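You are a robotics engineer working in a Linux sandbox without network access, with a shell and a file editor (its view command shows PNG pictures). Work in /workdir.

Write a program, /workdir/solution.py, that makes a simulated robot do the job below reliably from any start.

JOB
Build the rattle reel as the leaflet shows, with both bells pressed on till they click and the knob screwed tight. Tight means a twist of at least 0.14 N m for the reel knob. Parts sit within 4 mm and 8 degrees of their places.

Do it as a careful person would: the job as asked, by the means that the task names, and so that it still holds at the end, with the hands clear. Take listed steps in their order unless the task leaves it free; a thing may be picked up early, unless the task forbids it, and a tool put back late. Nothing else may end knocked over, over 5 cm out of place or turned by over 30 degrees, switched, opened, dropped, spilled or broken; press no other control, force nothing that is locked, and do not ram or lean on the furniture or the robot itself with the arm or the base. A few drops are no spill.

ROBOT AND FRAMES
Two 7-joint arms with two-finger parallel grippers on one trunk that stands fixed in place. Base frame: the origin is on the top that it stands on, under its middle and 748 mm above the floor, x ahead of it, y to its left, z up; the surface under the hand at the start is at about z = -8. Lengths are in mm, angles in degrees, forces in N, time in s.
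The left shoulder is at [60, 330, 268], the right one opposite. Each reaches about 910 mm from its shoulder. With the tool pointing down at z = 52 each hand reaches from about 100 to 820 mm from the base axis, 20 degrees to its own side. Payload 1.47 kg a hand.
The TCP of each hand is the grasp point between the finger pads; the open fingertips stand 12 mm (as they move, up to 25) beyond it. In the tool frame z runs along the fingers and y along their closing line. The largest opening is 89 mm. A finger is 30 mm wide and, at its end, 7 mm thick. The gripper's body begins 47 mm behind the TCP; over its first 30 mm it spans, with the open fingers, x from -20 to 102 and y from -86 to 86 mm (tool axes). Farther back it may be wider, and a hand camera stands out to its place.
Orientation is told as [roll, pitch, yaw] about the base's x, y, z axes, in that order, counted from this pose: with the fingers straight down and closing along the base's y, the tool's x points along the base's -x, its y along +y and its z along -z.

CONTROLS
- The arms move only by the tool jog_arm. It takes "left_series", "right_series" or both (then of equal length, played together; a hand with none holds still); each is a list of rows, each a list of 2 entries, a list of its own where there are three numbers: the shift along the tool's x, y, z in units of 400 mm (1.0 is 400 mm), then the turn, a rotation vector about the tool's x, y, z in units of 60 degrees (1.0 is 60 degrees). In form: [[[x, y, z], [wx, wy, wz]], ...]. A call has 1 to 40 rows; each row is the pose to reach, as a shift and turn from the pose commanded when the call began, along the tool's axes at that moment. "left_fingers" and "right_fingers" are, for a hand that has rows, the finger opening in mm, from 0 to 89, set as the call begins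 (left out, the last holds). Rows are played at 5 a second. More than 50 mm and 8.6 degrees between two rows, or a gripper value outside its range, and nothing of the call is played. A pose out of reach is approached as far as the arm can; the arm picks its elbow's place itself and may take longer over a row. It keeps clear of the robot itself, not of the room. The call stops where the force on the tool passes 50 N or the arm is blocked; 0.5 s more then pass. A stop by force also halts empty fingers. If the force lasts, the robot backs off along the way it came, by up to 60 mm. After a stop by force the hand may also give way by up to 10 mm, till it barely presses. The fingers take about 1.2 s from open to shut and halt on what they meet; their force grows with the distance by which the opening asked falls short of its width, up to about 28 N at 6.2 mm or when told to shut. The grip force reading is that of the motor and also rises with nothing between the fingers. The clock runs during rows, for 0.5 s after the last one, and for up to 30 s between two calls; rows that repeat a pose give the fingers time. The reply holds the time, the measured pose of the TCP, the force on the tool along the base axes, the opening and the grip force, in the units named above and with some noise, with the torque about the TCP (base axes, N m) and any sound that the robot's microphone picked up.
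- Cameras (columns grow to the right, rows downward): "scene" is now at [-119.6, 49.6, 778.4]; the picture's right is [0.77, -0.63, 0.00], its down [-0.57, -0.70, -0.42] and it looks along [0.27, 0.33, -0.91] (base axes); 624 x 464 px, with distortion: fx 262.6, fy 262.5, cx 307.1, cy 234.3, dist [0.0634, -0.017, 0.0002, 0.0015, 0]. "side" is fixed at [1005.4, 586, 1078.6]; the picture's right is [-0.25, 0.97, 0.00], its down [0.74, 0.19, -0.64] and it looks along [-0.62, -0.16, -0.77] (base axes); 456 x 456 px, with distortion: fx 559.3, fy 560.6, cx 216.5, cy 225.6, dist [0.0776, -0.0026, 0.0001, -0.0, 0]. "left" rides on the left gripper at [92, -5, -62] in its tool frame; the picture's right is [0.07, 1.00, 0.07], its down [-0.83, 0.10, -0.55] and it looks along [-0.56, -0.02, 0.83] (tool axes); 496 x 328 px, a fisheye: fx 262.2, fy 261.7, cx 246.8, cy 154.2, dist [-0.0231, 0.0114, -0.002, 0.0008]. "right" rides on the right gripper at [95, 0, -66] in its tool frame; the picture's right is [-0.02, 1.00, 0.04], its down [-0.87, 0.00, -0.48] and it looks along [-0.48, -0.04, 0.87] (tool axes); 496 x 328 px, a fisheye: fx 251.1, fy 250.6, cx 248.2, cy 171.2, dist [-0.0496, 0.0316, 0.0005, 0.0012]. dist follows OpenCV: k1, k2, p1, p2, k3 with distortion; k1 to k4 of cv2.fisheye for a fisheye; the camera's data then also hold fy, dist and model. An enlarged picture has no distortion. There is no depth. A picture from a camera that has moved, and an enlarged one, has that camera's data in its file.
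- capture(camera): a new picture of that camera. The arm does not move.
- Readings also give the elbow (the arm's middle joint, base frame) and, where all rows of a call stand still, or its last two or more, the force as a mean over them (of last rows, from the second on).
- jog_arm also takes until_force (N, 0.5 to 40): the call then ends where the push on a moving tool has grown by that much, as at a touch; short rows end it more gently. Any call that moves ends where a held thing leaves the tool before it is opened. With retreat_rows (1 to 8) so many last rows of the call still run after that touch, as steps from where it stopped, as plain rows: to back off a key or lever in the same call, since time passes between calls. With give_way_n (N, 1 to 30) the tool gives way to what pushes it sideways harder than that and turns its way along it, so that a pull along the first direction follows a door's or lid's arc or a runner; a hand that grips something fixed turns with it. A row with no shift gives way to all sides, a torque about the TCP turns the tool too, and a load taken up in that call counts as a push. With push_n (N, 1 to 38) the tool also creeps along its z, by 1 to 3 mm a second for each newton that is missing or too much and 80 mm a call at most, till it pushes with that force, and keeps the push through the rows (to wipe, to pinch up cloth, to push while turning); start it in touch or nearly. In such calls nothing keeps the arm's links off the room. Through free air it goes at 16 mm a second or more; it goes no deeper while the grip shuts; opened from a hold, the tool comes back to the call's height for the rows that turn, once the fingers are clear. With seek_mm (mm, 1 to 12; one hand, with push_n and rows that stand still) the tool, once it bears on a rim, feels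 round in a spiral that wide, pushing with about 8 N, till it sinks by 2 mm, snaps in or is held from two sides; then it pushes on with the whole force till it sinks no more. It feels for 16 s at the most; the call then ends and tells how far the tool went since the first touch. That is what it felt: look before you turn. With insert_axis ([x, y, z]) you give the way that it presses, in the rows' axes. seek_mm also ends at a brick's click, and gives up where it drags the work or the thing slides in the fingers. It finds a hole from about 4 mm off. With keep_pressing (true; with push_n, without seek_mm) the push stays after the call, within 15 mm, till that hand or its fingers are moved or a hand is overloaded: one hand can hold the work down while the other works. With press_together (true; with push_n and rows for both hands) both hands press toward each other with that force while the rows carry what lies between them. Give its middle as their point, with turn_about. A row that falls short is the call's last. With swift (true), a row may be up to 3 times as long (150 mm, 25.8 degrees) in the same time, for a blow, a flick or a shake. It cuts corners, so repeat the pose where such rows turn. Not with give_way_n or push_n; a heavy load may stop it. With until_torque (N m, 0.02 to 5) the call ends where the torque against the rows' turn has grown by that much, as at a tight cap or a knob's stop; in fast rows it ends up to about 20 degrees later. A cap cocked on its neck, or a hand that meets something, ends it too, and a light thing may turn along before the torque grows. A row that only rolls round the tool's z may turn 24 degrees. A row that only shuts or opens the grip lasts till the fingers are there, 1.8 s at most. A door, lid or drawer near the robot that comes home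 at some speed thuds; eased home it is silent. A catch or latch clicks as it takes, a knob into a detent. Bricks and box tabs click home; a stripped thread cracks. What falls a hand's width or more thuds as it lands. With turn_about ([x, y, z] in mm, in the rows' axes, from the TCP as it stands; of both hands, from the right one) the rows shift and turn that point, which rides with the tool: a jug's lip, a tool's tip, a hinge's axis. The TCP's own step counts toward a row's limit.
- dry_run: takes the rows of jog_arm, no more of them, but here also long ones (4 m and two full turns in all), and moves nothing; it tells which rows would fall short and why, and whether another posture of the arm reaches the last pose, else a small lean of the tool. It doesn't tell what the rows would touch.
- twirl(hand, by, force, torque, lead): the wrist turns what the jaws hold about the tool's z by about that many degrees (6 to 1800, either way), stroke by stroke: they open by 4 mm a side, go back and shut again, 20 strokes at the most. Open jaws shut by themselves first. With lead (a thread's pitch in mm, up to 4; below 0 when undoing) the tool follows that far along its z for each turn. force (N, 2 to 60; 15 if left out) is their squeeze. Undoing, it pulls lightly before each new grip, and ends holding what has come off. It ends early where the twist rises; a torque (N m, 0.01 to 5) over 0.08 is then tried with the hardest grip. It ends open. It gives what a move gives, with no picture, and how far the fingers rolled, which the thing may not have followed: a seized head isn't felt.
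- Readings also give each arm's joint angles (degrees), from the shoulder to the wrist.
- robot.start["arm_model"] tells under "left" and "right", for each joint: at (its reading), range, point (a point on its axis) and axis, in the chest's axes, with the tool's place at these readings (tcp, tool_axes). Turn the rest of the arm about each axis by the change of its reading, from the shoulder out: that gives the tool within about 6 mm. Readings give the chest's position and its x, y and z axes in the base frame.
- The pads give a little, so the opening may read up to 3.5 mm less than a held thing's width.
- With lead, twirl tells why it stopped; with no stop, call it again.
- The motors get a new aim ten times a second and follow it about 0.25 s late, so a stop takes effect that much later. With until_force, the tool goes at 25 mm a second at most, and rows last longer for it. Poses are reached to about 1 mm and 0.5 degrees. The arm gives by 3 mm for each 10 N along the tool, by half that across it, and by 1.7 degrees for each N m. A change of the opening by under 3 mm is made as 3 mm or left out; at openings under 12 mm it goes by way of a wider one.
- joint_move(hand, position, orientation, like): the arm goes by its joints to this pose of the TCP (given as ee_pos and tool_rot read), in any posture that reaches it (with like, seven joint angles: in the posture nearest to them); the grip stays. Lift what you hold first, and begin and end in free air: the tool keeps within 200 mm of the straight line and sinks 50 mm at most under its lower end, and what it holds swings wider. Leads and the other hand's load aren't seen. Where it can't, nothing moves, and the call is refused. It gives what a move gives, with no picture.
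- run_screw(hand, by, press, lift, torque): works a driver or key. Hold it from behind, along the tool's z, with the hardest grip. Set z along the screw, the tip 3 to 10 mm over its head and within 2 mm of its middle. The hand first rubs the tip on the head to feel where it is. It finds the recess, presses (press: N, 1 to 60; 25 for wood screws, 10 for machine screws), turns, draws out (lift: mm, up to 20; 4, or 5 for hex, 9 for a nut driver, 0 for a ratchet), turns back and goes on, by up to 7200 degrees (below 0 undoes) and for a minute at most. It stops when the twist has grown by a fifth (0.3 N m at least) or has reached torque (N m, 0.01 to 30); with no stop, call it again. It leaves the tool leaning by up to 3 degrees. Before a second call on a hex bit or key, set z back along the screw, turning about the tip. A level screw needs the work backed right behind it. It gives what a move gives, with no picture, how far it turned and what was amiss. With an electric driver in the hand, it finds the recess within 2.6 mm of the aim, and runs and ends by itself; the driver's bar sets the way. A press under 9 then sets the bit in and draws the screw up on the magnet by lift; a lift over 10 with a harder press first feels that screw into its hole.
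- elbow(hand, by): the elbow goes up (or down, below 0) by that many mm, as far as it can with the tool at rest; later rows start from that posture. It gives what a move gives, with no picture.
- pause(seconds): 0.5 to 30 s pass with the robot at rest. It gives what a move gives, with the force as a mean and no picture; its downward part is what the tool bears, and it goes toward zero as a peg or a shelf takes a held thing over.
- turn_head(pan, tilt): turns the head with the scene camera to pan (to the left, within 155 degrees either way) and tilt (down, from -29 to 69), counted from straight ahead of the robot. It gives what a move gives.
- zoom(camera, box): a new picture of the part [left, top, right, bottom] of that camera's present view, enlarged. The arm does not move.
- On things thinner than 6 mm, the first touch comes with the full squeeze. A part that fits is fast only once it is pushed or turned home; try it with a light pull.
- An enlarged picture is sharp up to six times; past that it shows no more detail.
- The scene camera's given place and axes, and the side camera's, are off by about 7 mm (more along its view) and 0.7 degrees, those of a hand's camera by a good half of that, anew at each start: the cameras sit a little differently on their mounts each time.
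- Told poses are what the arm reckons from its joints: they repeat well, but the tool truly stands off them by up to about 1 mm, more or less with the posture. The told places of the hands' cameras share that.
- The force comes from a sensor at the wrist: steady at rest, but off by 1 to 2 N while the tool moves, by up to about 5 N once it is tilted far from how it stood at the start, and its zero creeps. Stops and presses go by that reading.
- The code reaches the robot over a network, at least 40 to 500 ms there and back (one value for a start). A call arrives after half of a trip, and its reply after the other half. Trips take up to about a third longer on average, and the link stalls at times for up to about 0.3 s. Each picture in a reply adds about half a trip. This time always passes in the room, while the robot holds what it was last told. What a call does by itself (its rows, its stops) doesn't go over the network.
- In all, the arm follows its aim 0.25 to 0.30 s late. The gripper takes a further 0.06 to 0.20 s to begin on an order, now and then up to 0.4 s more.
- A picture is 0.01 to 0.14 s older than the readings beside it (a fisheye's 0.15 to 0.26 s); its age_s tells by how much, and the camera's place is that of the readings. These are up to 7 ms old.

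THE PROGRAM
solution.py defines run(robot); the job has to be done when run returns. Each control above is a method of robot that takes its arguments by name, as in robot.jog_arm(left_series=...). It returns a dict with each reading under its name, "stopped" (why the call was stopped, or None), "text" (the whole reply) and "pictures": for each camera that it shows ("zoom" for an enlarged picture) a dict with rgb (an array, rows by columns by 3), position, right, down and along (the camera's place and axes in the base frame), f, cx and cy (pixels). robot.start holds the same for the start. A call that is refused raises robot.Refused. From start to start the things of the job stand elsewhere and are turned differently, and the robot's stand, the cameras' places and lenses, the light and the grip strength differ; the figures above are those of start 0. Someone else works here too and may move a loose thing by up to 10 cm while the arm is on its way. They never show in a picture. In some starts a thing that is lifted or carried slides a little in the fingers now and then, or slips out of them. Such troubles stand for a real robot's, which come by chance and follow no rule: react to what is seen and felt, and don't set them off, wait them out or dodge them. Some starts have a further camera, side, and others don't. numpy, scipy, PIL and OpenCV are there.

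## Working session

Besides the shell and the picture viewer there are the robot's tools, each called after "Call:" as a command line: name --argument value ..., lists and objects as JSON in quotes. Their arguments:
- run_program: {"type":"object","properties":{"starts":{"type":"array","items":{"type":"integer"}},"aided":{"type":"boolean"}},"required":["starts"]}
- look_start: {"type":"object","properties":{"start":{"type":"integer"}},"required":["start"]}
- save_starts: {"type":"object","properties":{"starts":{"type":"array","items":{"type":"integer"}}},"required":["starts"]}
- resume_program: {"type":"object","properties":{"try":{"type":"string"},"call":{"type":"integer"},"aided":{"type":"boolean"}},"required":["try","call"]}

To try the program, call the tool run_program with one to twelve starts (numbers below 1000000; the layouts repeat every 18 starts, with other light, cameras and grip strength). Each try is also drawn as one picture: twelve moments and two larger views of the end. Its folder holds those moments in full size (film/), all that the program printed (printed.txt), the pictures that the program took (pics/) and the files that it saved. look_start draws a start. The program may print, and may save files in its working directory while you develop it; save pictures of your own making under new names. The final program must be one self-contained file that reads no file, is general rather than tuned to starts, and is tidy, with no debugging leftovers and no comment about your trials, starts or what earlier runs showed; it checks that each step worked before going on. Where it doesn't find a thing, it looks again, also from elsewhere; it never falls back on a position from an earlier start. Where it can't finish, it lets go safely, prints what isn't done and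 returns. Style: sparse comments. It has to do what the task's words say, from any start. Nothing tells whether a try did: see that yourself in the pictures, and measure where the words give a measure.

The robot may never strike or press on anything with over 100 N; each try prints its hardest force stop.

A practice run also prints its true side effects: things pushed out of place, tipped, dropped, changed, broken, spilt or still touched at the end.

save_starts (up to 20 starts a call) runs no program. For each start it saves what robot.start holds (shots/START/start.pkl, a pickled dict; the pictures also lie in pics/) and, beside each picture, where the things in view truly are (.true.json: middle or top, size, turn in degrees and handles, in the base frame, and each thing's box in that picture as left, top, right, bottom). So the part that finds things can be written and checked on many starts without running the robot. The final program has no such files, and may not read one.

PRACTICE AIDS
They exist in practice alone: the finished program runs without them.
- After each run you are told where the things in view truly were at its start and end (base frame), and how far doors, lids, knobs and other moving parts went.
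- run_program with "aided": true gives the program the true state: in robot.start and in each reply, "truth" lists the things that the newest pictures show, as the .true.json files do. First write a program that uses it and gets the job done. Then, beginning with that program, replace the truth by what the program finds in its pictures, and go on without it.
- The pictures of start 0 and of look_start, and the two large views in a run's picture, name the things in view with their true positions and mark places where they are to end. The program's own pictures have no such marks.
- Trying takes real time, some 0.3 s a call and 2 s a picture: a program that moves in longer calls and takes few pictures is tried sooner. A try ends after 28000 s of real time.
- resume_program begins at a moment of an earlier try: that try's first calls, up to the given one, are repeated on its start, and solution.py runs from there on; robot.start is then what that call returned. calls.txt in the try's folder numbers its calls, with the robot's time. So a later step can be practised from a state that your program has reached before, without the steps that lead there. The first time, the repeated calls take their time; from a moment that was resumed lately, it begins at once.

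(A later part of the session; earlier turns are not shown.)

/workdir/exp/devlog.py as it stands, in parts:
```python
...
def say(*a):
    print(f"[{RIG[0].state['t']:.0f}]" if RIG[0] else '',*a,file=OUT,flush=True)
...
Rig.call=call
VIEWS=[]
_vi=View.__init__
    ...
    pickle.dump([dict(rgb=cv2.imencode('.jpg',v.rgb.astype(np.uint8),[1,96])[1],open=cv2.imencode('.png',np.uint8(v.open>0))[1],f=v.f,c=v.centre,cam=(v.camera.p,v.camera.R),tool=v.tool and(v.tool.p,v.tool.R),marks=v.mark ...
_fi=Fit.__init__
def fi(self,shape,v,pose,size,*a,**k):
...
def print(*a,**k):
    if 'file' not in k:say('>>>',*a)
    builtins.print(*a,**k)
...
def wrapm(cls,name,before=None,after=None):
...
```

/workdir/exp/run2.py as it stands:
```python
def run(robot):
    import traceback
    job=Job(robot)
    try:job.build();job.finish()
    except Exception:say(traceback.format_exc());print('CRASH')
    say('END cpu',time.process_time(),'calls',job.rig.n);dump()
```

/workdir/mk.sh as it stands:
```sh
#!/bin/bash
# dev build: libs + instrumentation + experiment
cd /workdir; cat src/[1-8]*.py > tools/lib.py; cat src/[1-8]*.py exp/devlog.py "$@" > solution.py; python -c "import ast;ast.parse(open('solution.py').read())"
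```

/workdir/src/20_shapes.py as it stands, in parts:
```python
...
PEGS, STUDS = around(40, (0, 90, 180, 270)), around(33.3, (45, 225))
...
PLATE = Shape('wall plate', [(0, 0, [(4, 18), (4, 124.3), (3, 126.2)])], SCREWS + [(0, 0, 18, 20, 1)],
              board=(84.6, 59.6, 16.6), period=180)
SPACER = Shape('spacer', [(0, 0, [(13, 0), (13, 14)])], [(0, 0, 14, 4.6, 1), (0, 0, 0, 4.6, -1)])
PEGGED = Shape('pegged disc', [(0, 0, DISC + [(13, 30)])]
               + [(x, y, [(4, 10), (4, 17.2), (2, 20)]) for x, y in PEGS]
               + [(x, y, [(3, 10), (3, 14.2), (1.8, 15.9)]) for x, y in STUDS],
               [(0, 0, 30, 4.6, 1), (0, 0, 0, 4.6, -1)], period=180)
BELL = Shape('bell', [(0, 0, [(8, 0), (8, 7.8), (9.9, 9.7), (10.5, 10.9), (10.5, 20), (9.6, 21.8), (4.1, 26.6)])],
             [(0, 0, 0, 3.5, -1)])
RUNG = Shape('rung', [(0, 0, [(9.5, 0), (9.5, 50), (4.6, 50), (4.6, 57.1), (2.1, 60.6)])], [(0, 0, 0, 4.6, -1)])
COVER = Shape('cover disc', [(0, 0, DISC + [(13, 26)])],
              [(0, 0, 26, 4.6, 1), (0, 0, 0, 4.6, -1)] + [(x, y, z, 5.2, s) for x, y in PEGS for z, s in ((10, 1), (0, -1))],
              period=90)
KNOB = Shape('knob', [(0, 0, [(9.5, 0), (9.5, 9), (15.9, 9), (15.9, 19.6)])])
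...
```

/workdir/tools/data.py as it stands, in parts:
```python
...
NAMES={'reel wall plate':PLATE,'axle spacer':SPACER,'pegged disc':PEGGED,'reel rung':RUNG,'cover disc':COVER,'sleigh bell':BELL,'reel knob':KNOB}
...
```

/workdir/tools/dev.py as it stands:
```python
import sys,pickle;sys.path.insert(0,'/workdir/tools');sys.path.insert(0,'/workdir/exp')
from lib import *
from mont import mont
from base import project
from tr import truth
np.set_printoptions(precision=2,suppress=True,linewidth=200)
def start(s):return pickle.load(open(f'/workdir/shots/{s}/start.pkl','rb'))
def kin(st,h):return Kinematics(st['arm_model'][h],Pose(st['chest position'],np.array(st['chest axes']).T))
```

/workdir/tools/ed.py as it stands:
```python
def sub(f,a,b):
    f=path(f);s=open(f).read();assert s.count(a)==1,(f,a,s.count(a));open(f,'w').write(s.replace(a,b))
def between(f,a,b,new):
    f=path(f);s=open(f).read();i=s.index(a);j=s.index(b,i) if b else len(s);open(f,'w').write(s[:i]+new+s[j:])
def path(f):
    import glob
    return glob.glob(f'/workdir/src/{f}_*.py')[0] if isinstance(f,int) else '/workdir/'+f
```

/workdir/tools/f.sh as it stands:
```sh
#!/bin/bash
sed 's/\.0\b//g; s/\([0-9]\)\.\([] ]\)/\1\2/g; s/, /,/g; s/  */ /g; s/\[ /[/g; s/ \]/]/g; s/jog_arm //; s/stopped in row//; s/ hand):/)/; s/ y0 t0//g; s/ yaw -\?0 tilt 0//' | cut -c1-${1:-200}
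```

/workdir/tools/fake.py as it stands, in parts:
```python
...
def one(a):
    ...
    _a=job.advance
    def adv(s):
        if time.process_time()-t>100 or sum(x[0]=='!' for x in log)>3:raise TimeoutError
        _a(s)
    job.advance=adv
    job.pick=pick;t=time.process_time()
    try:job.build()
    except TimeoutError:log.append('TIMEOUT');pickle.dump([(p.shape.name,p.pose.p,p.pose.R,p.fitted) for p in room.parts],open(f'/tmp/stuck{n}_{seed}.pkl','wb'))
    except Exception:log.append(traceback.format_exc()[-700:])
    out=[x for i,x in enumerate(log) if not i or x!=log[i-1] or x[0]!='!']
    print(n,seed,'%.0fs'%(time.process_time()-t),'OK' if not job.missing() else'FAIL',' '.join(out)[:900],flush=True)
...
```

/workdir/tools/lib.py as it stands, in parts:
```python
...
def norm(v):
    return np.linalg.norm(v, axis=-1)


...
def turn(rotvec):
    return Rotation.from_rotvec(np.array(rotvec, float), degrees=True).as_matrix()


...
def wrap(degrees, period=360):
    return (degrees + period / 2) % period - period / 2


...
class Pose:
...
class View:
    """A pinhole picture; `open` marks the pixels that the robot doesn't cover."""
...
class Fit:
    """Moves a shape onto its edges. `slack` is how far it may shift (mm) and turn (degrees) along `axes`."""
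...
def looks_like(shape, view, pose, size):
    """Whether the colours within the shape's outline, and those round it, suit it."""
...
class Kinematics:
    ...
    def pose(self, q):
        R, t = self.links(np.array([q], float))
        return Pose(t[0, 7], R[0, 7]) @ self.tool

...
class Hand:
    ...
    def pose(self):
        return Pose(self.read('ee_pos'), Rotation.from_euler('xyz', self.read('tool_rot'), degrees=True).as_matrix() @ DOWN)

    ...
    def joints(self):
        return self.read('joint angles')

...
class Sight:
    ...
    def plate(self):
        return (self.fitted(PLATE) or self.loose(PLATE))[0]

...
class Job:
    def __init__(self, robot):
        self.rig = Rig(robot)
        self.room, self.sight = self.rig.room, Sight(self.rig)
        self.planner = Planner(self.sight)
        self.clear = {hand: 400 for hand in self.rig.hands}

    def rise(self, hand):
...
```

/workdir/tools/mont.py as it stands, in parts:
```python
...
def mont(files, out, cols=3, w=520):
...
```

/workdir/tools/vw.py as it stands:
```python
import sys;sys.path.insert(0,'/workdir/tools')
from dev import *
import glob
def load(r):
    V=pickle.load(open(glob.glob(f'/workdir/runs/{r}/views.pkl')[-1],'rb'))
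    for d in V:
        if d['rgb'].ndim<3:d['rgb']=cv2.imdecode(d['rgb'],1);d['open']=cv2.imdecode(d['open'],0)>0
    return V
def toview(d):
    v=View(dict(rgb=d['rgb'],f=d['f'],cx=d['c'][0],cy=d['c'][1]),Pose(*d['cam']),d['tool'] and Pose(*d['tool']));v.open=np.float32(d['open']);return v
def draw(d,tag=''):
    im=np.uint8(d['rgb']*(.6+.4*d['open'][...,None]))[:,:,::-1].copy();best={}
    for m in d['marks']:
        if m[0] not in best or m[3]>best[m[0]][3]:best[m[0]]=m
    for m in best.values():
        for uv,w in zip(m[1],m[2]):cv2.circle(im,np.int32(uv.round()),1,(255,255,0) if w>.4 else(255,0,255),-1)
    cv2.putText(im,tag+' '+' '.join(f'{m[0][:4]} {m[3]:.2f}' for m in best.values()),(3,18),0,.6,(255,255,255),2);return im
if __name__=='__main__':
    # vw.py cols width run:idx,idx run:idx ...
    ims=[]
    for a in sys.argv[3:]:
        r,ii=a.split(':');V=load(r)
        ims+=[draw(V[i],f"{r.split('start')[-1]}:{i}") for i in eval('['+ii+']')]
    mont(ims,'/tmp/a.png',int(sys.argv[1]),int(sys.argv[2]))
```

```bash
cd /workdir && cat > /tmp/s.py <<'E'
import sys;sys.path.insert(0,'/workdir/tools')
from vw import *
def ev(view,pose,size,others):
    fit = Fit(PEGGED, view, pose, size, [0.2] * 6, 1,others=others)
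    return (fit.support[cKDTree(STUDS).query(fit.points[:, :2])[0] < 4] - 0.2).sum()
for r in('014_start17','014_start23','014_start20','014_start11'):
    out=[]
    for i,d in enumerate(load(r)):
        ms=[m for m in d['marks'] if m[0] in('pegged disc','reel')]
        T=[t for t in d['truth'] or[] if t['name']=='pegged disc']
        if ms and d['tool'] and T and len(out)<6:
            m=max(ms,key=lambda m:m[3]);p=Pose(m[4],m[5]);v=toview(d)
            if abs(wrap(p.yaw-T[0]['yaw'],180))>45:p=p@Pose(R=turn(90*Z))
            o=[(PLATE,Pose(k[4],k[5])) for k in d['marks'] if k[0]=='wall plate']
            out.append(f"{i}:{ev(v,p,m[6],o):.0f}/{ev(v,p@Pose(R=turn(90*Z)),m[6],o):.0f}")
    print(r,*out)
E
python /tmp/s.py
```

```text
014_start17 21:2/-17 22:38/-1 23:30/0 24:22/0 26:43/-18 41:47/-8
014_start23 24:6/-18 25:0/-17 26:0/-17 28:59/-18 40:31/-16 41:34/-16
014_start20 21:17/-10 22:15/-9 23:-4/-8 25:69/-18 34:37/-16 35:-8/-15
014_start11 24:14/-13 25:0/-15 26:0/-17 28:68/-16 40:16/-14 41:-6/-17
```

```bash
cd /workdir && python - <<'E'
import sys;sys.path.insert(0,'tools')
from ed import *
sub(80,"        self.clear = {hand: 400 for hand in self.rig.hands}\n","        self.clear, self.made_room = {hand: 400 for hand in self.rig.hands}, False\n")
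sub('tools/fake.py',"traceback.format_exc()[-700:]","traceback.format_exc()[-300:]")
E
./mk.sh exp/run2.py; python tools/fake.py '[11,0,9,2,16,4]'
```

```text
0 0 27s OK call6 spL38:4 peL38:3 +waL be~L-30:14 beL0:4 +beL calr4 be~R-42:14 beL0:6 +beL ruL0:2 ruL0:3 ruL0:4 ruL0:6 coL0:4 knL0:1 +knL
11 0 29s OK call6 spL38:5 peL38:4 be~L-42:17 beL0:7 calr6 +beR +beR be~L-36:20 beR0:8 +beR ruR0:2 ruR0:4 ru~L-25:14 ruR0:5 ru~R-25:12 ruR0:4 coL0:6 kn~L-25:9 knR0:3 +knR
9 0 25s OK call6 spL38:5 peL38:4 be~L-42:10 beL0:4 +beL be~L-42:18 beL0:6 +beL ruL0:2 ruL0:3 ruL0:3 ruL0:6 co~L-25:8 coL0:2 knL0:2 +knL
2 0 25s OK call6 spL38:4 peL38:3 be~L-30:12 beL0:4 +beL be~L-36:13 beL0:4 +beL ruL0:2 ruL0:2 ruL0:3 ruL0:3 calr6 coR0:2 knR0:2 +knR
4 0 32s OK calr6 sp~R-25:12 spR38:4 peR38:3 be~R-30:15 beR0:5 +beR be~R-25:19 be~R-42:11 beR0:3 +beR ruR0:2 ruR0:2 ruR0:3 call6 ruL0:2 coL0:2 knR0:5 +knR
16 0 35s OK calr6 spR38:4 peR38:4 be~R-42:12 beR0:4 +beR be~R-25:15 be~R-42:11 beR0:4 +beR ruR0:3 ruR0:3 ruR0:3 ruR0:5 coR0:2 knR0:1 +knR
```

```bash
cd /workdir && cat >> exp/devlog.py <<'E'
wrapm(Job,'roll',after=lambda s,r,h,d,*a,**k:say(f'   roll {d:.0f} {r}',h.pose.p,'F',h.force,'tw %.2f q7 %.0f op %.1f'%(h.twist,h.joints[6],h.opening)))
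E
./mk.sh exp/run2.py
```

```text
(no output)
```

Call:
run_program --starts '[18,29,38,22]' --aided true

```text
start 18: the simulator could not run this start; take another

start 29: the program ran to its end; ended at 1105 s after 612 calls; force stops 0; side effects: none; picture: runs/015_start29/film.png
truly, at the start (base frame, mm): reel wall plate middle [231.0, 280.0, 52.0], turned -90.0 degrees; axle spacer middle [273.0, 425.0, -2.0], turned 84.0 degrees; pegged disc middle [456.0, 630.0, 6.0], turned 11.0 degrees; reel rung middle [151.0, 414.0, 21.0], turned 167.0 degrees; reel rung middle [393.0, 216.0, 21.0], turned -171.0 degrees; reel rung middle [87.0, 137.0, 21.0], turned 75.0 degrees; reel rung middle [71.0, 223.0, 21.0], turned -50.0 degrees; cover disc middle [118.0, 658.0, 4.0], turned -171.0 degrees; sleigh bell middle [366.0, 296.0, 2.0], turned -127.0 degrees; sleigh bell middle [334.0, 456.0, 2.0], turned -92.0 degrees; reel knob middle [184.0, 451.0, 2.0], turned 88.0 degrees; decoy back middle [413.0, -58.0, 16.0], turned -107.0 degrees; decoy wing middle [318.0, -7.0, 4.0], turned -103.0 degrees; decoy wing middle [217.0, -46.0, 4.0], turned -95.0 degrees; reel leaflet middle [573.0, 281.0, 117.0], turned -82.0 degrees
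truly, at the end (base frame, mm): reel wall plate middle [233.0, 275.0, 52.0], turned -91.0 degrees; axle spacer middle [234.0, 276.0, 16.0], turned 21.0 degrees; pegged disc middle [234.0, 276.0, 37.0], turned -91.0 degrees; reel rung middle [196.0, 277.0, 61.0], turned 75.0 degrees; reel rung middle [273.0, 275.0, 61.0], turned -113.0 degrees; reel rung middle [233.0, 237.0, 61.0], turned 17.0 degrees; reel rung middle [235.0, 315.0, 61.0], turned -156.0 degrees; cover disc middle [234.0, 276.0, 93.0], turned 88.0 degrees; sleigh bell middle [212.0, 299.0, 45.0], turned 70.0 degrees; sleigh bell middle [256.0, 253.0, 45.0], turned 5.0 degrees; reel knob middle [233.0, 275.0, 116.0], turned 175.0 degrees
The reel is built: both bells clicked and the knob is tight.

start 38: the simulator could not run this start; take another

start 22: the simulator could not run this start; take another
```

```bash
cd /workdir; ls runs | tail -5; ls runs/015_start18 2>/dev/null; grep -v "inspect\|reel v\|scan v\|POSTURE\| roll " runs/015_start29/out.txt | sed 's/ prior.* now//' | tools/f.sh 150 | grep -v "load v.* 0.[678][0-9] " | head -90
```

```text
014_start23
015_start18
015_start22
015_start29
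015_start38
out.txt
pics
printed.txt
solution.py
[50] calib left [4.21 -0.23 -3.23] [-0.58 -0.03 -0.3] size 0.9611 table -6.91 [231.1 280.3 -6.9] yaw 90.3 tilt 0 scene err [2.09 -8.53 -1.91] ERR[0.1 
[54] PICK spacer fit left cost 4.6 lean 38 [-12 -32 -48 168 15 51 -123] call 28
[96] #49 {'until_force': 6}  13 (left) touch [234.4,285.4,40.9] F [-0.2,-0.4,0.8] T [0.07,-0.05,-0.01]
[96] slide True [0.32 -0.52 -0.17] F [-0.2 -0.4 0.8] call 49 [32 -16 -51 168 18 51 -150]
[102] seated v 20 spacer True 0.83 dz -0.5 ERR[-0 1.2 0.9]
[111] PICK pegged disc fit left cost 3.8 lean 38 [-45 10 -3 132 63 40 -118] call 59
[158] #85 {'until_force': 6}  13 (left) touch [235,288.4,65.7] F [-0.1,-0.3,1] T [0.05,0,-0.02]
[158] slide True [0.39 0.14 1.09] F [-0.1 -0.3 1] call 85 [16 -24 -40 170 17 55 -142]
[164] seated v 29 pegged disc True 0.69 dz -0.1 ERR[-0.4 0.7 1.4]
[179] PICK bell lay left cost 16.7 lean -42 [-7 -17 10 164 -56 50 -45] call 97
[217] #114 {'until_force': 4}  10 (left) touch [358.5,458.7,21.9] F [-0.6,-0.5,0.3] T [-0.01,-0.04,0.03]
[220] PICK bell fit left cost 7.1 lean 0 [-20 -18 -0 158 0 40 15] call 116
[250] slide True [0.42 0.27 1.01] F [-0.3 -0.2 0.3] call 137 [43 -44 -34 178 -33 46 -4]
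[255] seated v 42 bell True 0.53 dz 1 ERR[0.1 -0.1 0.2]
[294] calib right [-1.61 1.2 -1.66] [-0.15 0.33 0.01] size 0.9611 table -6.91 [231.7 280.7 -8] yaw 90.2 tilt 0 scene err [2.09 -8.53 -1.91] ERR[-0.3 -
[296] seated v 49 bell True 0.60 dz 1 ERR[0.2 0 -0.6]
[304] #165 {'until_force': 4}  9 (right) touch [256.3,259,82.3] F [-0.2,-0.7,0.6] T [0.08,-0.08,0.01]
[316] #177 {} heard: snap [256.2,259.8,79.9] F [2.1,-3.2,26.6] T [-0.05,-0.09,0.02]
[321] press True [253.9 257.4 80.4] F [2.9 -1.6 12.6] T [-0.01 -0.12 -0.02] call 181
[324] seated v 50 bell True 0.57 dz -0.3 ERR[0.7 -0.2 0.3]
[327] PICK bell lay left cost 19.7 lean -36 [18 -21 10 166 -53 41 -57] call 186
[366] #207 {'until_force': 4}  10 (left) touch [376.5,333.3,20] F [0.1,-0.4,0.6] T [0.01,0.03,-0.03]
[369] PICK bell fit right cost 8.1 lean 0 [64 65 -0 37 0 78 104] call 209
[408] slide True [-0.26 -0.08 1.6] F [-0.2 0 0.6] call 234 [77 46 -0 76 0 57 128]
[412] seated v 58 bell True 0.51 dz 0.2 ERR[-0.2 0.1 -0.5]
[415] seated v 59 bell True 0.47 dz 0.3 ERR[-0.5 0.2 -0.5]
[422] #245 {'until_force': 4}  9 (right) touch [210.5,308.1,82.3] F [-0.5,-0.1,0.7] T [0.02,-0.05,0.01]
[436] #258 {} heard: snap [211.1,307.9,80] F [-0.2,0.2,27] T [-0.01,-0.09,0.02]
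[440] press True [208.6 305.6 80.3] F [-2.1 2.9 13.1] T [0.06 -0.03 0.02] call 262
[444] seated v 60 bell True 0.61 dz -1.6 ERR[-0.1 -0 0.3]
[447] PICK rung fit right cost 2.1 lean 0 [59 39 -0 80 0 61 73] call 267
[487] slide True [0.15 0.62 0.85] F [0.2 0.7 2.5] call 288 [71 43 -0 80 1 57 24]
[492] seated v 65 rung True 0.84 dz -0.5 ERR[0.3 -1 -0.1]
[494] PICK rung fit right cost 3.8 lean 0 [42 11 45 127 -10 46 -11] call 293
[538] slide True [0.45 0.65 0.02] F [0 0.6 2.3] call 319 [71 33 2 96 -2 50 28]
[544] seated v 70 rung True 0.83 dz -0.7 ERR[0.2 -0.6 0.5]
[566] PICK rung lay left cost 13.6 lean -25 [-10 -45 -35 169 -21 77 18] call 333
[598] #346 {'until_force': 4}  12 (left) touch [396.6,144.4,30] F [-0.4,0,0.2] T [0.01,-0.01,-0.02]
[601] PICK rung fit right cost 5.2 lean 0 [55 28 -0 98 0 55 0] call 348
[651] slide True [0.43 0.66 -0.04] F [0 0.6 2.1] call 375 [76 39 2 86 -2 55 34]
[656] seated v 80 rung True 0.85 dz -0.8 ERR[0.6 -0.1 -0.1]
[658] PICK rung lay right cost 11.5 lean -25 [83 18 1 120 39 34 92] call 380
[695] PICK rung fit right cost 3.8 lean 0 [55 28 -0 98 0 55 10] call 399
[733] slide True [0.65 -0.17 0.65] F [-0.7 -1 3] call 422 [76 49 -1 68 1 62 136]
[738] seated v 88 rung True 0.83 dz -0.3 ERR[0.7 0.1 0.7]
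[741] PICK cover disc fit left cost 6.2 lean 0 [-80 -14 -0 154 0 40 -71] call 427
[792] slide True [0.4 0.47 -0.13] F [-0.2 -0.3 2.2] call 455 [26 -64 -14 179 -14 65 -65]
[799] seated v 93 cover disc True 0.83 dz 0.1 ERR[-0.7 -0.1 1.2] y-0 t0
[805] PICK knob lay left cost 8.4 lean -25 [-49 -24 -1 163 4 67 7] call 463
[838] PICK knob fit right cost 2.7 lean 0 [55 30 -0 99 0 52 -55] call 479
[882] #505 {'until_force': 4}  6 (right) touch [231.3,280.3,147.1] F [-0.5,0.4,0.3] T [-0.04,-0.11,0.01]
[894] stroke True [231.4 279 146] F [-0.9 -1 3.9] T [-0.12 -0.06 0.03] call 511
[896] start_thread True [231.3 279 146.1] F [0 1.3 -2.3] T [-0.06 -0.07 0.01] call 513
[901] seated v 102 knob True 0.63 dz -2 ERR[-0.1 -0.3 0.6]
[907] seated v 103 knob True 0.70 dz -1.1 ERR[0.7 -0.4 0.7]
[932] stroke True [231.3 280.5 145.7] F [-0.8 3.4 4.9] T [-0.1 -0.19 0.02] call 532
[954] stroke True [232.1 278.9 141.5] F [-1.5 -2.3 7.8] T [-0.14 -0.13 0.02] call 542
[977] stroke True [233 277.3 137.3] F [-0.6 -4.3 8] T [-0.23 -0.03 0.03] call 552
[1000] stroke True [233.4 276.7 132.8] F [-0.2 -4.3 7.6] T [-0.19 -0.03 0.03] call 562
[1022] stroke True [233.7 276.3 128.8] F [-0.8 -4.2 8.2] T [-0.17 -0.03 0.03] call 572
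[1045] stroke True [233.2 275.8 124.6] F [-0.4 -4.2 8.4] T [-0.25 -0.01 0.04] call 582
[1067] stroke True [234.6 275 120.6] F [-0.6 -5 8.8] T [-0.18 0.03 0.03] call 592
[1083] #600 {'until_torque': 0.12}  6 (right) the torque grew by the amount asked [233,276.9,117.3] F [-0.7,-0.3,0.1] T [-0.08,-0.13,-0.11]
[1083] stroke False [233 276.9 117.3] F [-0.7 -0.3 0.1] T [-0.08 -0.13 -0.11] call 600
[1091] screw True [232.4 276.3 114.7] F [-0.5 0.8 -0.7] T [-0.1 -0.08 -0.01] call 605
[1094] seated v 104 knob True 0.18 dz 0.7 ERR[1.1 0.5 -21.2]
[1105] >>> The reel is built: both bells clicked and the knob is tight.
[1105] END cpu 203.444906475 calls 612
```

```bash
cd /workdir && grep " roll " runs/015_start29/out.txt | tools/f.sh 150 | sed -n '1,12p;24,60p'
```

```text
[870] roll -20 True [230.8 270.2 185.3] F [-0.5 0.1 -0.1] tw -0.01 q7 -35 op 30.8
[887] roll 45 True [231.5 279.9 146.4] F [0.2 -0.7 4.4] tw 0.04 q7 13 op 30.8
[889] roll 45 True [231.7 279.5 146.2] F [-0.4 -0.7 4.1] tw 0.03 q7 55 op 30.8
[892] roll 45 True [231.7 279.3 146.2] F [0 -3.5 6.3] tw 0.03 q7 97 op 30.8
[894] roll 45 True [231.4 279 146] F [-0.1 -1.4 4.2] tw 0.03 q7 139 op 30.8
[916] roll -210 True [232.5 279.5 146.3] F [0.3 0.2 -0.1] tw -0.01 q7 -136 op 39.2
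[923] roll 72 True [232.1 279.1 146.4] F [-1.7 -3.7 5.9] tw 0.04 q7 -68 op 30.8
[926] roll 72 True [231.1 278.9 145.9] F [-1.3 -3.6 7.6] tw 0.04 q7 -1 op 30.8
[929] roll 72 True [230.5 279.8 145.9] F [-3 -0.7 7] tw 0.03 q7 67 op 30.8
[932] roll 72 True [231.3 280.5 145.7] F [-0.3 2.8 5.3] tw 0.03 q7 135 op 30.8
[939] roll -290 True [231.5 278.8 141.2] F [-0.3 -0.2 0.1] tw 0.01 q7 -135 op 41.2
[945] roll 72 True [231.1 280.1 142.3] F [-0.6 -0.5 6.5] tw 0.03 q7 -68 op 30.4
[997] roll 72 True [234.8 277.7 133.2] F [2.3 -2.8 7.6] tw 0.03 q7 68 op 30.4
[1000] roll 72 True [233.4 276.7 132.8] F [0.7 -5 8.3] tw 0.03 q7 134 op 30.4
[1007] roll -290 True [232.1 276.5 129.3] F [0 -0.2 0.3] tw -0.01 q7 -135 op 40.9
[1014] roll 72 True [231.4 278.4 129.5] F [-0.2 2.5 5.4] tw 0.04 q7 -67 op 30.4
[1017] roll 72 True [233.3 278.4 129.3] F [2.4 2.7 5] tw 0.03 q7 0 op 30.4
[1019] roll 72 True [234.7 276.6 129.1] F [1.8 -2.5 7.9] tw 0.04 q7 68 op 30.4
[1022] roll 72 True [233.7 276.3 128.8] F [0.1 -4.7 8.6] tw 0.04 q7 134 op 30.4
[1029] roll -290 True [231.6 275.7 125.1] F [0 0.2 -0.3] tw 0.01 q7 -135 op 40.9
[1037] roll 72 True [231.2 277.9 125.3] F [0.4 2.8 4.4] tw 0.03 q7 -67 op 29.5
[1039] roll 72 True [233.4 277.9 125] F [1.6 2.8 5.4] tw 0.04 q7 0 op 29.5
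[1042] roll 72 True [235 275.8 124.9] F [2.2 -3 8.4] tw 0.04 q7 68 op 29.5
[1045] roll 72 True [233.2 275.8 124.6] F [0.5 -4.9 9.1] tw 0.04 q7 134 op 29.5
[1052] roll -290 True [232 275.8 121.3] F [0.2 -0.2 0.1] tw 0.00 q7 -134 op 41.2
[1059] roll 72 True [232.4 276.6 121.3] F [-0.2 2.8 5.1] tw 0.02 q7 -67 op 30.4
[1062] roll 72 True [234.2 277.1 121.2] F [1.5 3 5.8] tw 0.03 q7 0 op 30.4
[1064] roll 72 True [235.6 275.7 120.7] F [1.4 -2.5 8.6] tw 0.02 q7 68 op 30.4
[1067] roll 72 True [234.6 275 120.6] F [0.1 -5.5 9.4] tw 0.03 q7 134 op 30.4
[1074] roll -290 True [231.9 274.8 117.6] F [0 0.1 0.2] tw 0.00 q7 -134 op 40.9
[1081] roll 72 True [231.6 276.2 117.4] F [0.6 2.9 4.1] tw 0.03 q7 -67 op 30.1
[1083] roll 72 False [233 276.9 117.3] F [0 -0.9 0.5] tw -0.11 q7 -34 op 30.1
[1085] roll 3 True [233 277.1 117.3] F [0 -2 3.2] tw 0.20 q7 -32 op 30.1
[1086] roll 3 True [232.9 277.7 117.2] F [-0.3 -3.3 6.2] tw 0.21 q7 -29 op 30.1
[1088] roll 3 True [233 277.8 117.2] F [1 -1.7 6.9] tw 0.24 q7 -26 op 30.1
```

View /workdir/runs/015_start29/film.png

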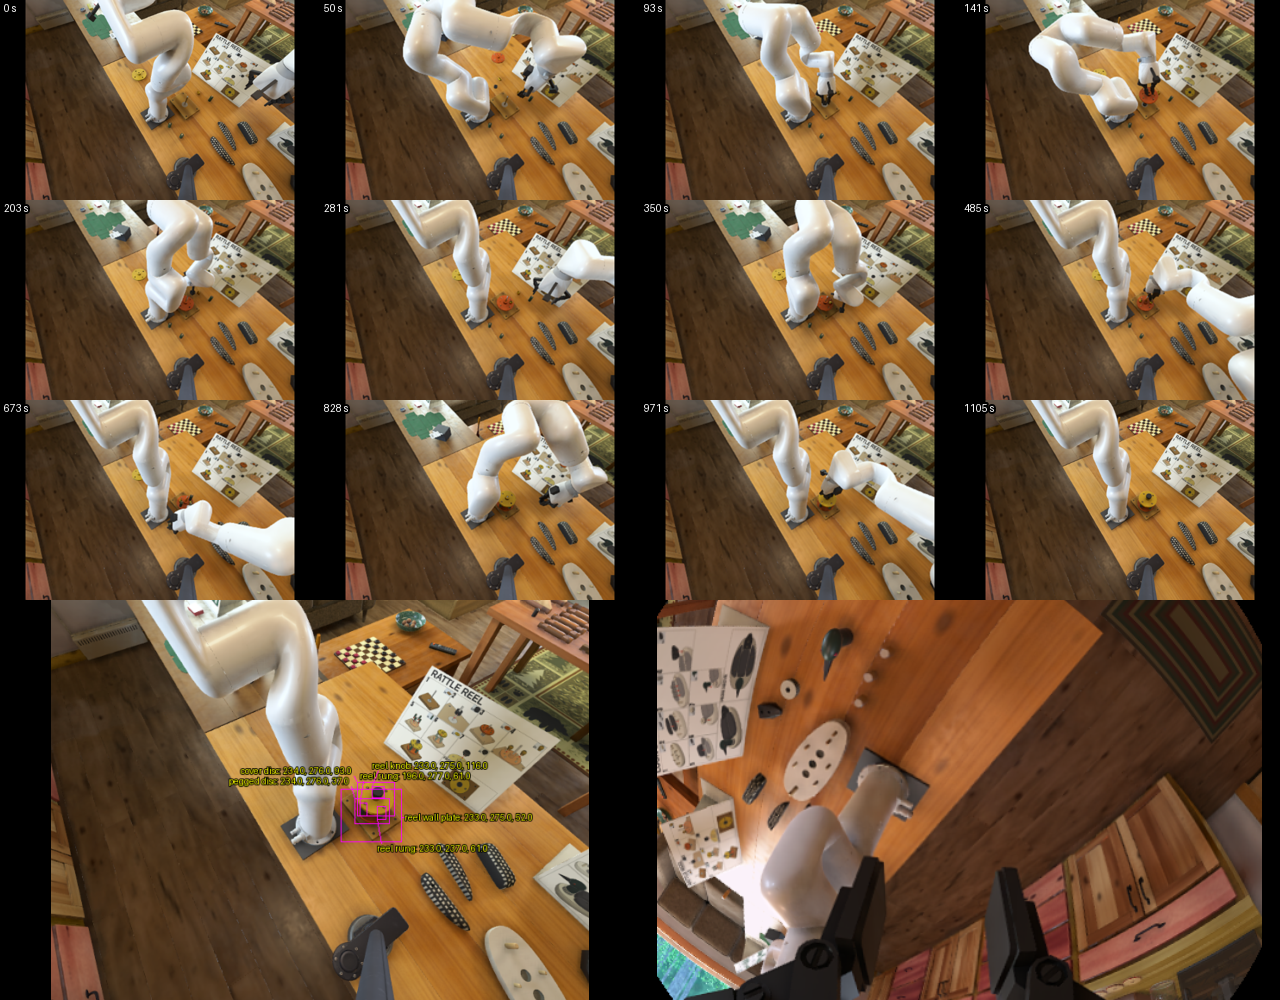

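```bash
cd /workdir && for s in 18 22 38; do echo == $s; wc -l runs/015_start$s/out.txt; tail -3 runs/015_start$s/out.txt | tools/f.sh 200; cat runs/015_start$s/printed.txt | tail -5; ls -la --time-style=full-iso runs/015_start$s | tail -5; ls runs/015_start$s/pics | wc -l; done; free -m; df -h /workdir | tail -1; du -sh runs
```

```text
== 18
67 runs/015_start18/out.txt
[477] scan v 63 rung[151 100]t0 0.71; rung[248 206]t0 0.80; rung[453 271]t0 0.83; knob[404 266]t0 0.75; rung[385 173]t0 0.82; cove[89 563]t0 0.76
[477] >>> Setback: the bell is not where it seemed to be
[484] scan v 66 rung[151 100]t0 0.71; rung[248 206]t0 0.80; rung[453 271]t0 0.83; knob[404 266]t0 0.75; rung[385 173]t0 0.82; cove[89 563]t0 0.76
Setback: the bell is not where it seemed to be
Setback: the bell lies otherwise than it seemed
Setback: the bell lies otherwise than it seemed
Setback: the bell is not where it seemed to be
Setback: the bell is not where it seemed to be
drwxr-xr-x  2 agent agent 12288 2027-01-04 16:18:36.924079132 +0000 .link
-rw-r--r--  1 agent agent  8082 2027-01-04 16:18:28.995533329 +0000 out.txt
drwxr-xr-x  2 agent agent  4096 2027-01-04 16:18:36.923594692 +0000 pics
-rw-r--r--  1 agent agent   237 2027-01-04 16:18:19.503532928 +0000 printed.txt
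-rw-r--r--  1 agent agent 93029 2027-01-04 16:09:57.131841868 +0000 solution.py
134
== 22
82 runs/015_start22/out.txt
[448] inspect v 63 rung [331 -122.5 -1.7] moved [0.5 1.2] 0.79 0.17 0.14 0.20 ERR[0 -0.5 -0.5]
[456] load v 64 rung shift [-0.8 0.6 0.4] turn [-0 0.5 -0] 0.71 18.9 prior ERR[-0.1 0.2 0.5] now ERR[-0.1 0.2 0.5]
[459] load v 65 rung shift [-0.1 0.3 0.8] turn [0 0.7 -0] 0.79 18.9 prior ERR[-0.8 -0 0.3] now ERR[-0.8 -0 0.3]
drwxr-xr-x  2 agent agent 20480 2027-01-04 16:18:36.829242924 +0000 .link
-rw-r--r--  1 agent agent  9852 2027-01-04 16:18:35.971533623 +0000 out.txt
drwxr-xr-x  2 agent agent  4096 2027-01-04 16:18:36.828751884 +0000 pics
-rw-r--r--  1 agent agent     0 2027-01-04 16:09:57.118105638 +0000 printed.txt
-rw-r--r--  1 agent agent 93029 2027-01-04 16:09:56.732104022 +0000 solution.py
136
== 38
87 runs/015_start38/out.txt
[451] PICK rung fit right cost 2.4 lean 0 [74 -27 -0 161 0 46 74] call 278
[455] inspect v 64 rung [138.7 -50.6 -4.9] moved [0.4 -0.2] 0.81 0.09 0.15 0.15 ERR[-0.3 -0.6 -1.1]
[465] load v 65 rung shift [-0.7 0.2 0.8] turn [-0.1 0.3 -0] 0.81 18.7 prior ERR[-0.3 0.5 1.1] now ERR[-0.3 0.5 1.1]
Setback: the bell is not in the fingers
Setback: the bell is not where it seemed to be
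drwxr-xr-x  2 agent agent 20480 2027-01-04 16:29:28.787561158 +0000 .link
-rw-r--r--  1 agent agent 10350 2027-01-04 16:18:32.803533489 +0000 out.txt
drwxr-xr-x  2 agent agent  4096 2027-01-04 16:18:32.700006451 +0000 pics
-rw-r--r--  1 agent agent    87 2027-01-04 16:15:46.879526491 +0000 printed.txt
-rw-r--r--  1 agent agent 93029 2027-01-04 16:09:57.246035780 +0000 solution.py
134
               total        used        free      shared  buff/cache   available
Mem:            3984         356        3608          13         240        3627
Swap:              0           0           0
/dev/vda        252G  2.4G   79G   3% /
786M	runs
```

```bash
cd /workdir && (dmesg 2>/dev/null | grep -i "oom\|killed" | tail -3); python - <<'E'
import sys;sys.path.insert(0,'tools')
from ed import *
between('exp/devlog.py',"VIEWS=[]","_fi=Fit.__init__","""VIEWS=[];VF=open('views.pkl','wb')
class Rec:pass
def flush(n):
    for r in VIEWS[:len(VIEWS)-n]:
        if r.v is not None:
            v,r.v=r.v,None
            pickle.dump(dict(rgb=cv2.imencode('.jpg',v.rgb.astype(np.uint8),[1,96])[1],open=cv2.imencode('.png',np.uint8(v.open>0))[1],f=v.f,c=v.centre,cam=(v.camera.p,v.camera.R),tool=v.tool and(v.tool.p,v.tool.R),marks=r.marks,truth=r.truth),VF);VF.flush()
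_vi=View.__init__
def vi(self,*a,**k):
    _vi(self,*a,**k);r=Rec();self.id=len(VIEWS);r.v=self;r.marks=self.marks=[];r.truth=RIG[0].state.get('truth')
    flush(0 if VIEWS and VIEWS[-1].marks else 5);VIEWS.append(r)
View.__init__=vi
def dump():
    import resource
    flush(0);say('MB',resource.getrusage(resource.RUSAGE_SELF).ru_maxrss//1024)
""")
sub('tools/vw.py',"""    V=pickle.load(open(glob.glob(f'/workdir/runs/{r}/views.pkl')[-1],'rb'))
""","""    f=open(glob.glob(f'/workdir/runs/{r}/views.pkl')[-1],'rb');V=[]
    while 1:
        try:d=pickle.load(f)
        except Exception:break
        V+=d if isinstance(d,list) else[d]
""")
E
grep -v "reel v\|POSTURE" runs/015_start18/out.txt | sed 's/ prior.* now//' | tools/f.sh 170 | sed -n '16,70p'; echo; grep -B6 -A12 "left the tool" runs/015_start38/out.txt | sed 's/ prior.* now//'| tools/f.sh 190
```

```text
[184] seated v 28 pegged disc True 0.70 dz 0.1 ERR[0.4 0.6 -0.1] y-0 t0
[197] seated v 29 wall plate True 0.79 dz -0 ERR[0.2 0.1 -0.5]
[233] inspect v 31 bell [27.4 95.3 3.7] yaw -145.8 tilt 94 moved [-6.4 -6] 0.73 0.34 0.72 0.28 ERR[0.1 -0.5 0.8] y-180 t94
[237] inspect v 32 bell [410.9 104.2 3.7] yaw -173.7 tilt 94 moved [2.8 -3] 0.28 0.64 0.31 0.24 ERR[-0.3 -0.4 0.8] y-180 t94
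[244] scan v 33 rung[151 99]t0 0.80; bell[38 102]t94 1.00; cove[89 563]t0 0.76; knob[404 266]t0 0.82; rung[453 270]t0 0.80; rung[385 172]t0 0.79; rung[248 205]t0 0.80; be
[284] calib right [0.95 1.22 5.03] [-0.43 -0.29 -0.03] size 0.9722 table -7.82 [295.5 441.4 -8.2] yaw 2.1 tilt 0 scene err [-1.41 -11.79 -2.82] ERR[0.5 0.3 -0.8]
[284] PICK bell lay right cost 13.2 lean -42 [79 28 -3 105 29 82 29] call 118
[296] inspect v 40 bell [27.5 95.4 3.7] yaw -147 tilt 94 moved [0.2 -0.1] 0.61 0.51 0.22 0.26 ERR[0.3 -0.6 0.8] y179 t94
[305] load v 41 bell shift [-1.1 0.1 1.8] turn [-0 0.4 -0.3] 0.76 19.7 ERR[-0.2 0.1 -0.9] y-137 t94
[315] load v 42 bell shift [-1.1 0.1 1.6] turn [-0 0.2 -0.4] 0.80 19.7 ERR[-0.1 0.2 -0.4] y0 t1
[325] PICK bell fit left cost 5.2 lean 0 [14 -23 38 158 21 42 139] call 135
[344] inspect v 43 bell [261.8 92.9 -7.8] moved [0.2 -0.3] 0.62 0.36 0.21 0.39 ERR[0.8 -0.1 0.1]
[357] load v 44 bell shift [-0.4 0.4 0.3] turn [-0.1 0.2 0.1] 0.69 20 ERR[-0 0.1 -0.1]
[363] load v 45 bell shift [-0 0.7 0.6] turn [0.2 0.1 -0] 0.71 20 ERR[-0.1 -0.6 0.3]
[378] slide True [-0.15 -0.17 1.23] F [0.2 -0.3 0.8] call 162 [-27 -17 -1 165 -0 32 20]
[384] seated v 47 bell True 0.63 dz 0.7 ERR[0 -0.8 -1.1]
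[388] seated v 48 bell True 0.64 dz 0.7 ERR[-0.1 -0.8 -0.9]
[395] #172 {'until_force': 4}  9 (left) touch [318.6,464.5,83.1] F [0.1,-0.1,1.5] T [0,0.03,0.01]
[400] #176 {} heard: snap [318.6,464.6,81.5] F [0.8,-0.1,12.4] T [0.01,0.04,0.02]
[403] press True [316.6 463.9 82.5] F [2.2 0.9 4.1] T [0.07 -0.03 0.02] call 178
[407] seated v 49 bell True 0.60 dz -0.3 ERR[-0 -0.7 -0.1]
[411] PICK bell lay left cost 18.4 lean -30 [24 24 -1 107 15 76 22] call 183
[420] dismiss v 50 bell [410.9 104.2 3.7] yaw -173.7 tilt 94 0.33 0.28 0.30 0.24 ERR[-0.3 -0.4 0.8] y-180 t94
[424] scan v 51 rung[152 100]t0 0.73; rung[248 206]t0 0.82; rung[453 270]t0 0.83; knob[405 266]t0 0.76; rung[385 173]t0 0.81; bell[424 106]t94 0.63; cove[89 563]t0 0.76
[424] >>> Setback: the bell is not where it seemed to be
[430] inspect v 54 bell [411.5 103.8 3.7] yaw -173.8 tilt 94 moved [0.2 -0.9] 0.32 0.70 0.69 0.23 ERR[0.3 -0.8 0.8] y-180 t94
[430] PICK bell lay left cost 16.4 lean -30 [24 24 -1 107 15 76 22] call 192
[438] inspect v 55 bell [431.9 105.4 -7.8] moved [7.6 0.2] 0.32 0.28 0.32 0.36 ERR[7.9 -0.6 3.1] y-6 t94
[438] >>> Setback: the bell lies otherwise than it seemed
[438] PICK bell fit left cost 4.5 lean 0 [31 5 -0 135 0 41 7] call 196
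[446] inspect v 56 bell [411.2 103.8 3.7] yaw -173.7 tilt 94 moved [-7.9 -0.2] 0.39 0.69 0.70 0.39 ERR[0 -0.8 0.8] y-180 t94
[446] >>> Setback: the bell lies otherwise than it seemed
[446] PICK bell lay left cost 16.2 lean -30 [24 24 -1 107 15 76 22] call 200
[454] dismiss v 57 bell [411.2 103.8 3.7] yaw -173.7 tilt 94 0.33 0.29 0.32 0.24 ERR[0 -0.8 0.8] y-180 t94
[458] scan v 58 rung[152 100]t0 0.71; rung[248 206]t0 0.81; rung[453 270]t0 0.82; knob[405 266]t0 0.76; rung[385 173]t0 0.81; bell[423 106]t94 0.51; cove[89 563]t0 0.76
[458] >>> Setback: the bell is not where it seemed to be
[464] inspect v 61 bell [411.4 103.6 3.7] yaw -173.8 tilt 94 moved [0.9 -0.9] 0.31 0.71 0.72 0.21 ERR[0.2 -1 0.8] y-180 t94
[464] PICK bell lay left cost 16.4 lean -30 [24 24 -1 107 15 76 22] call 209
[473] dismiss v 62 bell [411.4 103.6 3.7] yaw -173.8 tilt 94 0.32 0.30 0.32 0.22 ERR[0.2 -1 0.8] y-180 t94
[477] scan v 63 rung[151 100]t0 0.71; rung[248 206]t0 0.80; rung[453 271]t0 0.83; knob[404 266]t0 0.75; rung[385 173]t0 0.82; cove[89 563]t0 0.76
[477] >>> Setback: the bell is not where it seemed to be
[484] scan v 66 rung[151 100]t0 0.71; rung[248 206]t0 0.80; rung[453 271]t0 0.83; knob[404 266]t0 0.75; rung[385 173]t0 0.82; cove[89 563]t0 0.76
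```

```bash
cd /workdir && grep -B7 -A9 "not in the fingers" runs/015_start38/out.txt | sed 's/ prior.* now//'| tools/f.sh 170; ls runs/015_start18/pics | grep png | tail -22 | tr '\n' ' '; python - <<'E'
import sys;sys.path.insert(0,'/workdir/tools')
from data import *
F=sorted(glob.glob('/workdir/runs/015_start18/pics/*.png'))
mont([cv2.imread(f) for f in F[-22:-10]],'/tmp/a.png',6,260)
E
```

```text
[261] PICK bell lay right cost 12 lean -42 [6 -8 14 156 -80 34 -51] call 146
[268] inspect v 38 bell [464 -297.2 6.8] yaw -39.1 tilt 94 moved [0.8 -0] 0.69 0.69 0.13 0.12 ERR[0.9 -1 -0.2] y180 t94
[278] load v 39 bell shift [-0.8 0.1 0.8] turn [0 0.1 0.2] 0.76 20.1 ERR[-0.8 -0.3 1] y176 t94
[285] load v 40 bell shift [-1 0.1 1] turn [0 0.2 0.3] 0.79 20.1 ERR[-1 0.5 0.7]
[290] #163 {'until_force': 4}  11 (right) touch [424.4,-201.2,23.2] F [1.5,0.6,2.5] T [-0.25,0.02,0.2]
[293] PICK bell fit right cost 3.6 lean 0 [22 -4 -0 145 0 40 -113] call 165
[297] inspect v 41 bell [415.5 -184.5 -4.9] moved [-0.2 -0.1] 0.64 0.28 0.30 0.29 ERR[0.5 -0.5 -0.8]
[308] >>> Setback: the bell is not in the fingers
[312] dismiss v 42 bell [415.9 -184.5 -4.9] 0.21 0.34 0.21 0.16 ERR[-37.1 44.5 -0.8]
[315] scan v 43 rung[138 -50]t0 0.70; knob[432 34]t0 0.74; rung[309 -320]t0 0.72; rung[474 -63]t0 0.77; rung[419 -91]t0 0.80; bell[453 -229]t0 0.84; cove[228 214]t0 0.64;
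[315] >>> Setback: the bell is not where it seemed to be
[319] inspect v 46 bell [453.8 -229.4 -4.9] moved [1.1 -0.8] 0.64 0.32 0.36 0.21 ERR[0.8 -0.4 -0.8]
[319] PICK bell fit right cost 3.3 lean 0 [14 -1 -0 140 0 40 -136] call 185
[322] inspect v 47 bell [453.9 -229 -4.9] moved [0.1 0.4] 0.55 0.32 0.27 0.23 ERR[0.9 -0 -0.8]
[332] load v 48 bell shift [-0.3 -0 0.4] turn [-0.1 -0.2 -0] 0.63 20.4 ERR[0.1 -0.1 0.8]
[337] load v 49 bell shift [0.3 -0.3 -0.1] turn [-0.1 -1.9 0] 0.65 20.4 ERR[-0.6 0.5 0.2]
[337] reel v 50 [276.1 -40.7 -4.8] yaw 86.3 tilt 0.1 0.73 0.59 0.59 0.34 ERR[0.1 -0.6 -0.6] ERR[0.8 -1 -0.7]
186_zoom.png 187_zoom.png 200_zoom.png 203_zoom.png 216_zoom.png 222_zoom.png 224_zoom.png 225_zoom.png 228_zoom.png 232_zoom.png 236_zoom.png 241_zoom.png 243_zoom.png 244_zoom.png 246_zoom.png 250_zoom.png 253_zoom.png 254_zoom.png 256_zoom.png 257_zoom.png 260_zoom.png 261_zoom.png 
```

View /tmp/a.png

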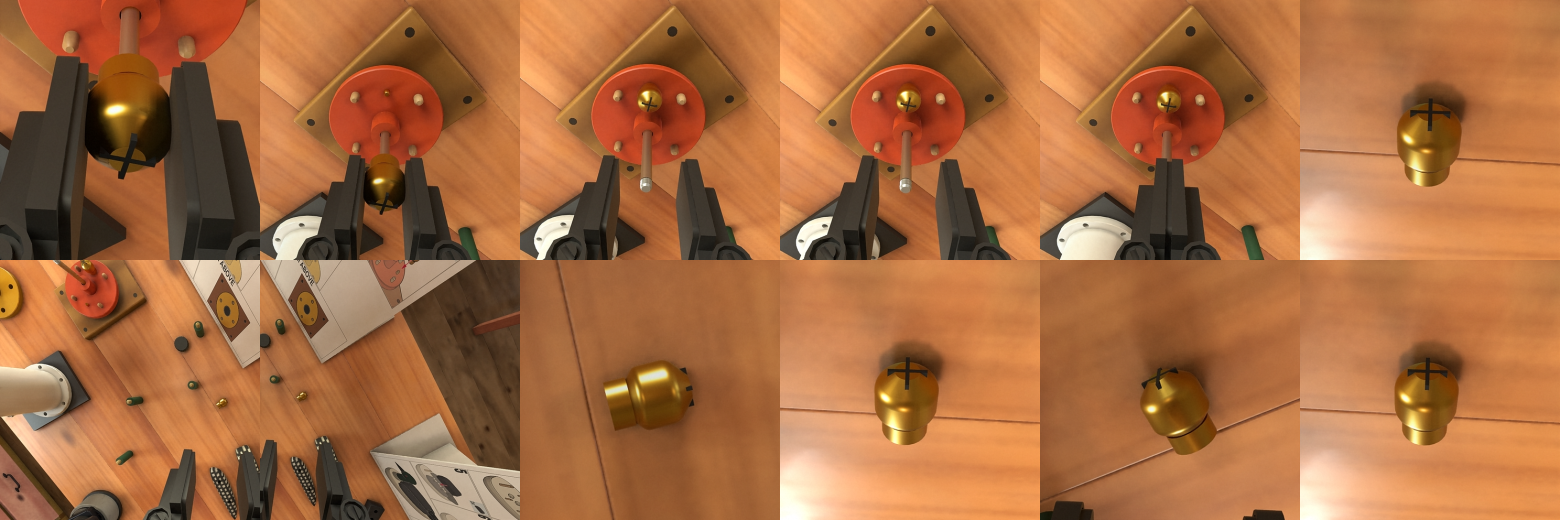

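```bash
cd /workdir && cat > /tmp/n.py <<'E'
import sys;sys.path.insert(0,'/workdir/tools')
from vw import *
from data import NAMES
from collections import defaultdict
S=defaultdict(list)
for r in('014_start23','014_start20','015_start29'):
    for i,d in enumerate(load(r)):
        ms=[m for m in d['marks'] if m[0]=='wall plate']
        if not(len(ms)==1 and d['tool']):continue
        v=toview(d);s=ms[0][6];plate=Pose(ms[0][4],ms[0][5]);on=[(PLATE,plate)];T=[t for t in d['truth'] if t['name'] in NAMES]
        def there(sh,p):return any(NAMES[t['name']] is sh and norm(p(sh.middle*s)-t['centre'])<5 for t in T)
        cand=[(SPACER,plate@Pose(Z*18*s))]
        re=[m for m in d['marks'] if m[0]=='reel']
        if re:
            m=max(re,key=lambda m:m[3]);disc=Pose(m[4],m[5]);on.append((PEGGED,disc))
            cand=[(BELL,disc@Pose(np.array([x,y,10])*s)) for x,y in STUDS]+[(RUNG,disc@Pose(np.array([x,y,10])*s)) for x,y in PEGS]+[(COVER,disc@Pose(Z*60*s)),(KNOB,plate@Pose(Z*124.5*s))]
        else:cand.append((PEGGED,plate@Pose(Z*32*s)))
        on+=[c for c in cand if there(*c)]
        cov=any(c[0] is COVER for c in on)
        for c in cand:
            if cov and c[0] in(BELL,RUNG) or c[0] is KNOB and not cov or c[0] is BELL and any(o[0] is RUNG for o in on):continue
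            f=Fit(c[0],v,c[1],s,[.4,.4,4,1,1,1],3,others=[o for o in on if o is not c])
            S[c[0].name,there(*c)].append('%.2f%s%s'%(f.score,'' if looks_like(c[0],v,f.pose,s) else'x','' if len(f.support)>50 else'(%d)'%len(f.support)))
for k in sorted(S):print(k,len(S[k]),*(sorted(S[k])[:14] if k[1] else sorted(S[k])[-14:]))
E
python /tmp/n.py
```

```text
('bell', False) 20 0.03x 0.03x 0.04 0.04 0.04x 0.04x 0.05x 0.07 0.07x 0.07x 0.09x(28) 0.14x 0.19 0.22x
('bell', True) 24 0.23(35) 0.24(33) 0.36 0.36x 0.42 0.42 0.46 0.47 0.49 0.49 0.51 0.52x 0.53 0.53x
('cover disc', False) 49 0.15x 0.16 0.16 0.16x 0.18 0.21 0.23x 0.25 0.26 0.28 0.28 0.29 0.33 0.35x
('cover disc', True) 9 0.55 0.57 0.63 0.67 0.68 0.70 0.71 0.78 0.79
('knob', False) 7 0.04x 0.06x 0.07x 0.07x 0.09x 0.23x 0.24
('knob', True) 2 0.60 0.68
('pegged disc', False) 9 0.05x 0.06 0.06 0.07x 0.08 0.08x 0.12 0.13 0.14x
('rung', False) 124 0.10x 0.10x 0.10x 0.10x 0.10x 0.11x 0.12x 0.12x 0.12x 0.12x 0.12x(27) 0.13x 0.13x 0.14x
('rung', True) 72 0.19(9) 0.25x(11) 0.43x(13) 0.64 0.68 0.71 0.71 0.71 0.71(34) 0.72 0.72 0.73 0.75 0.75
('spacer', False) 3 0.10x 0.11x 0.12x
('spacer', True) 6 0.71 0.75 0.78 0.78 0.80 0.82
```

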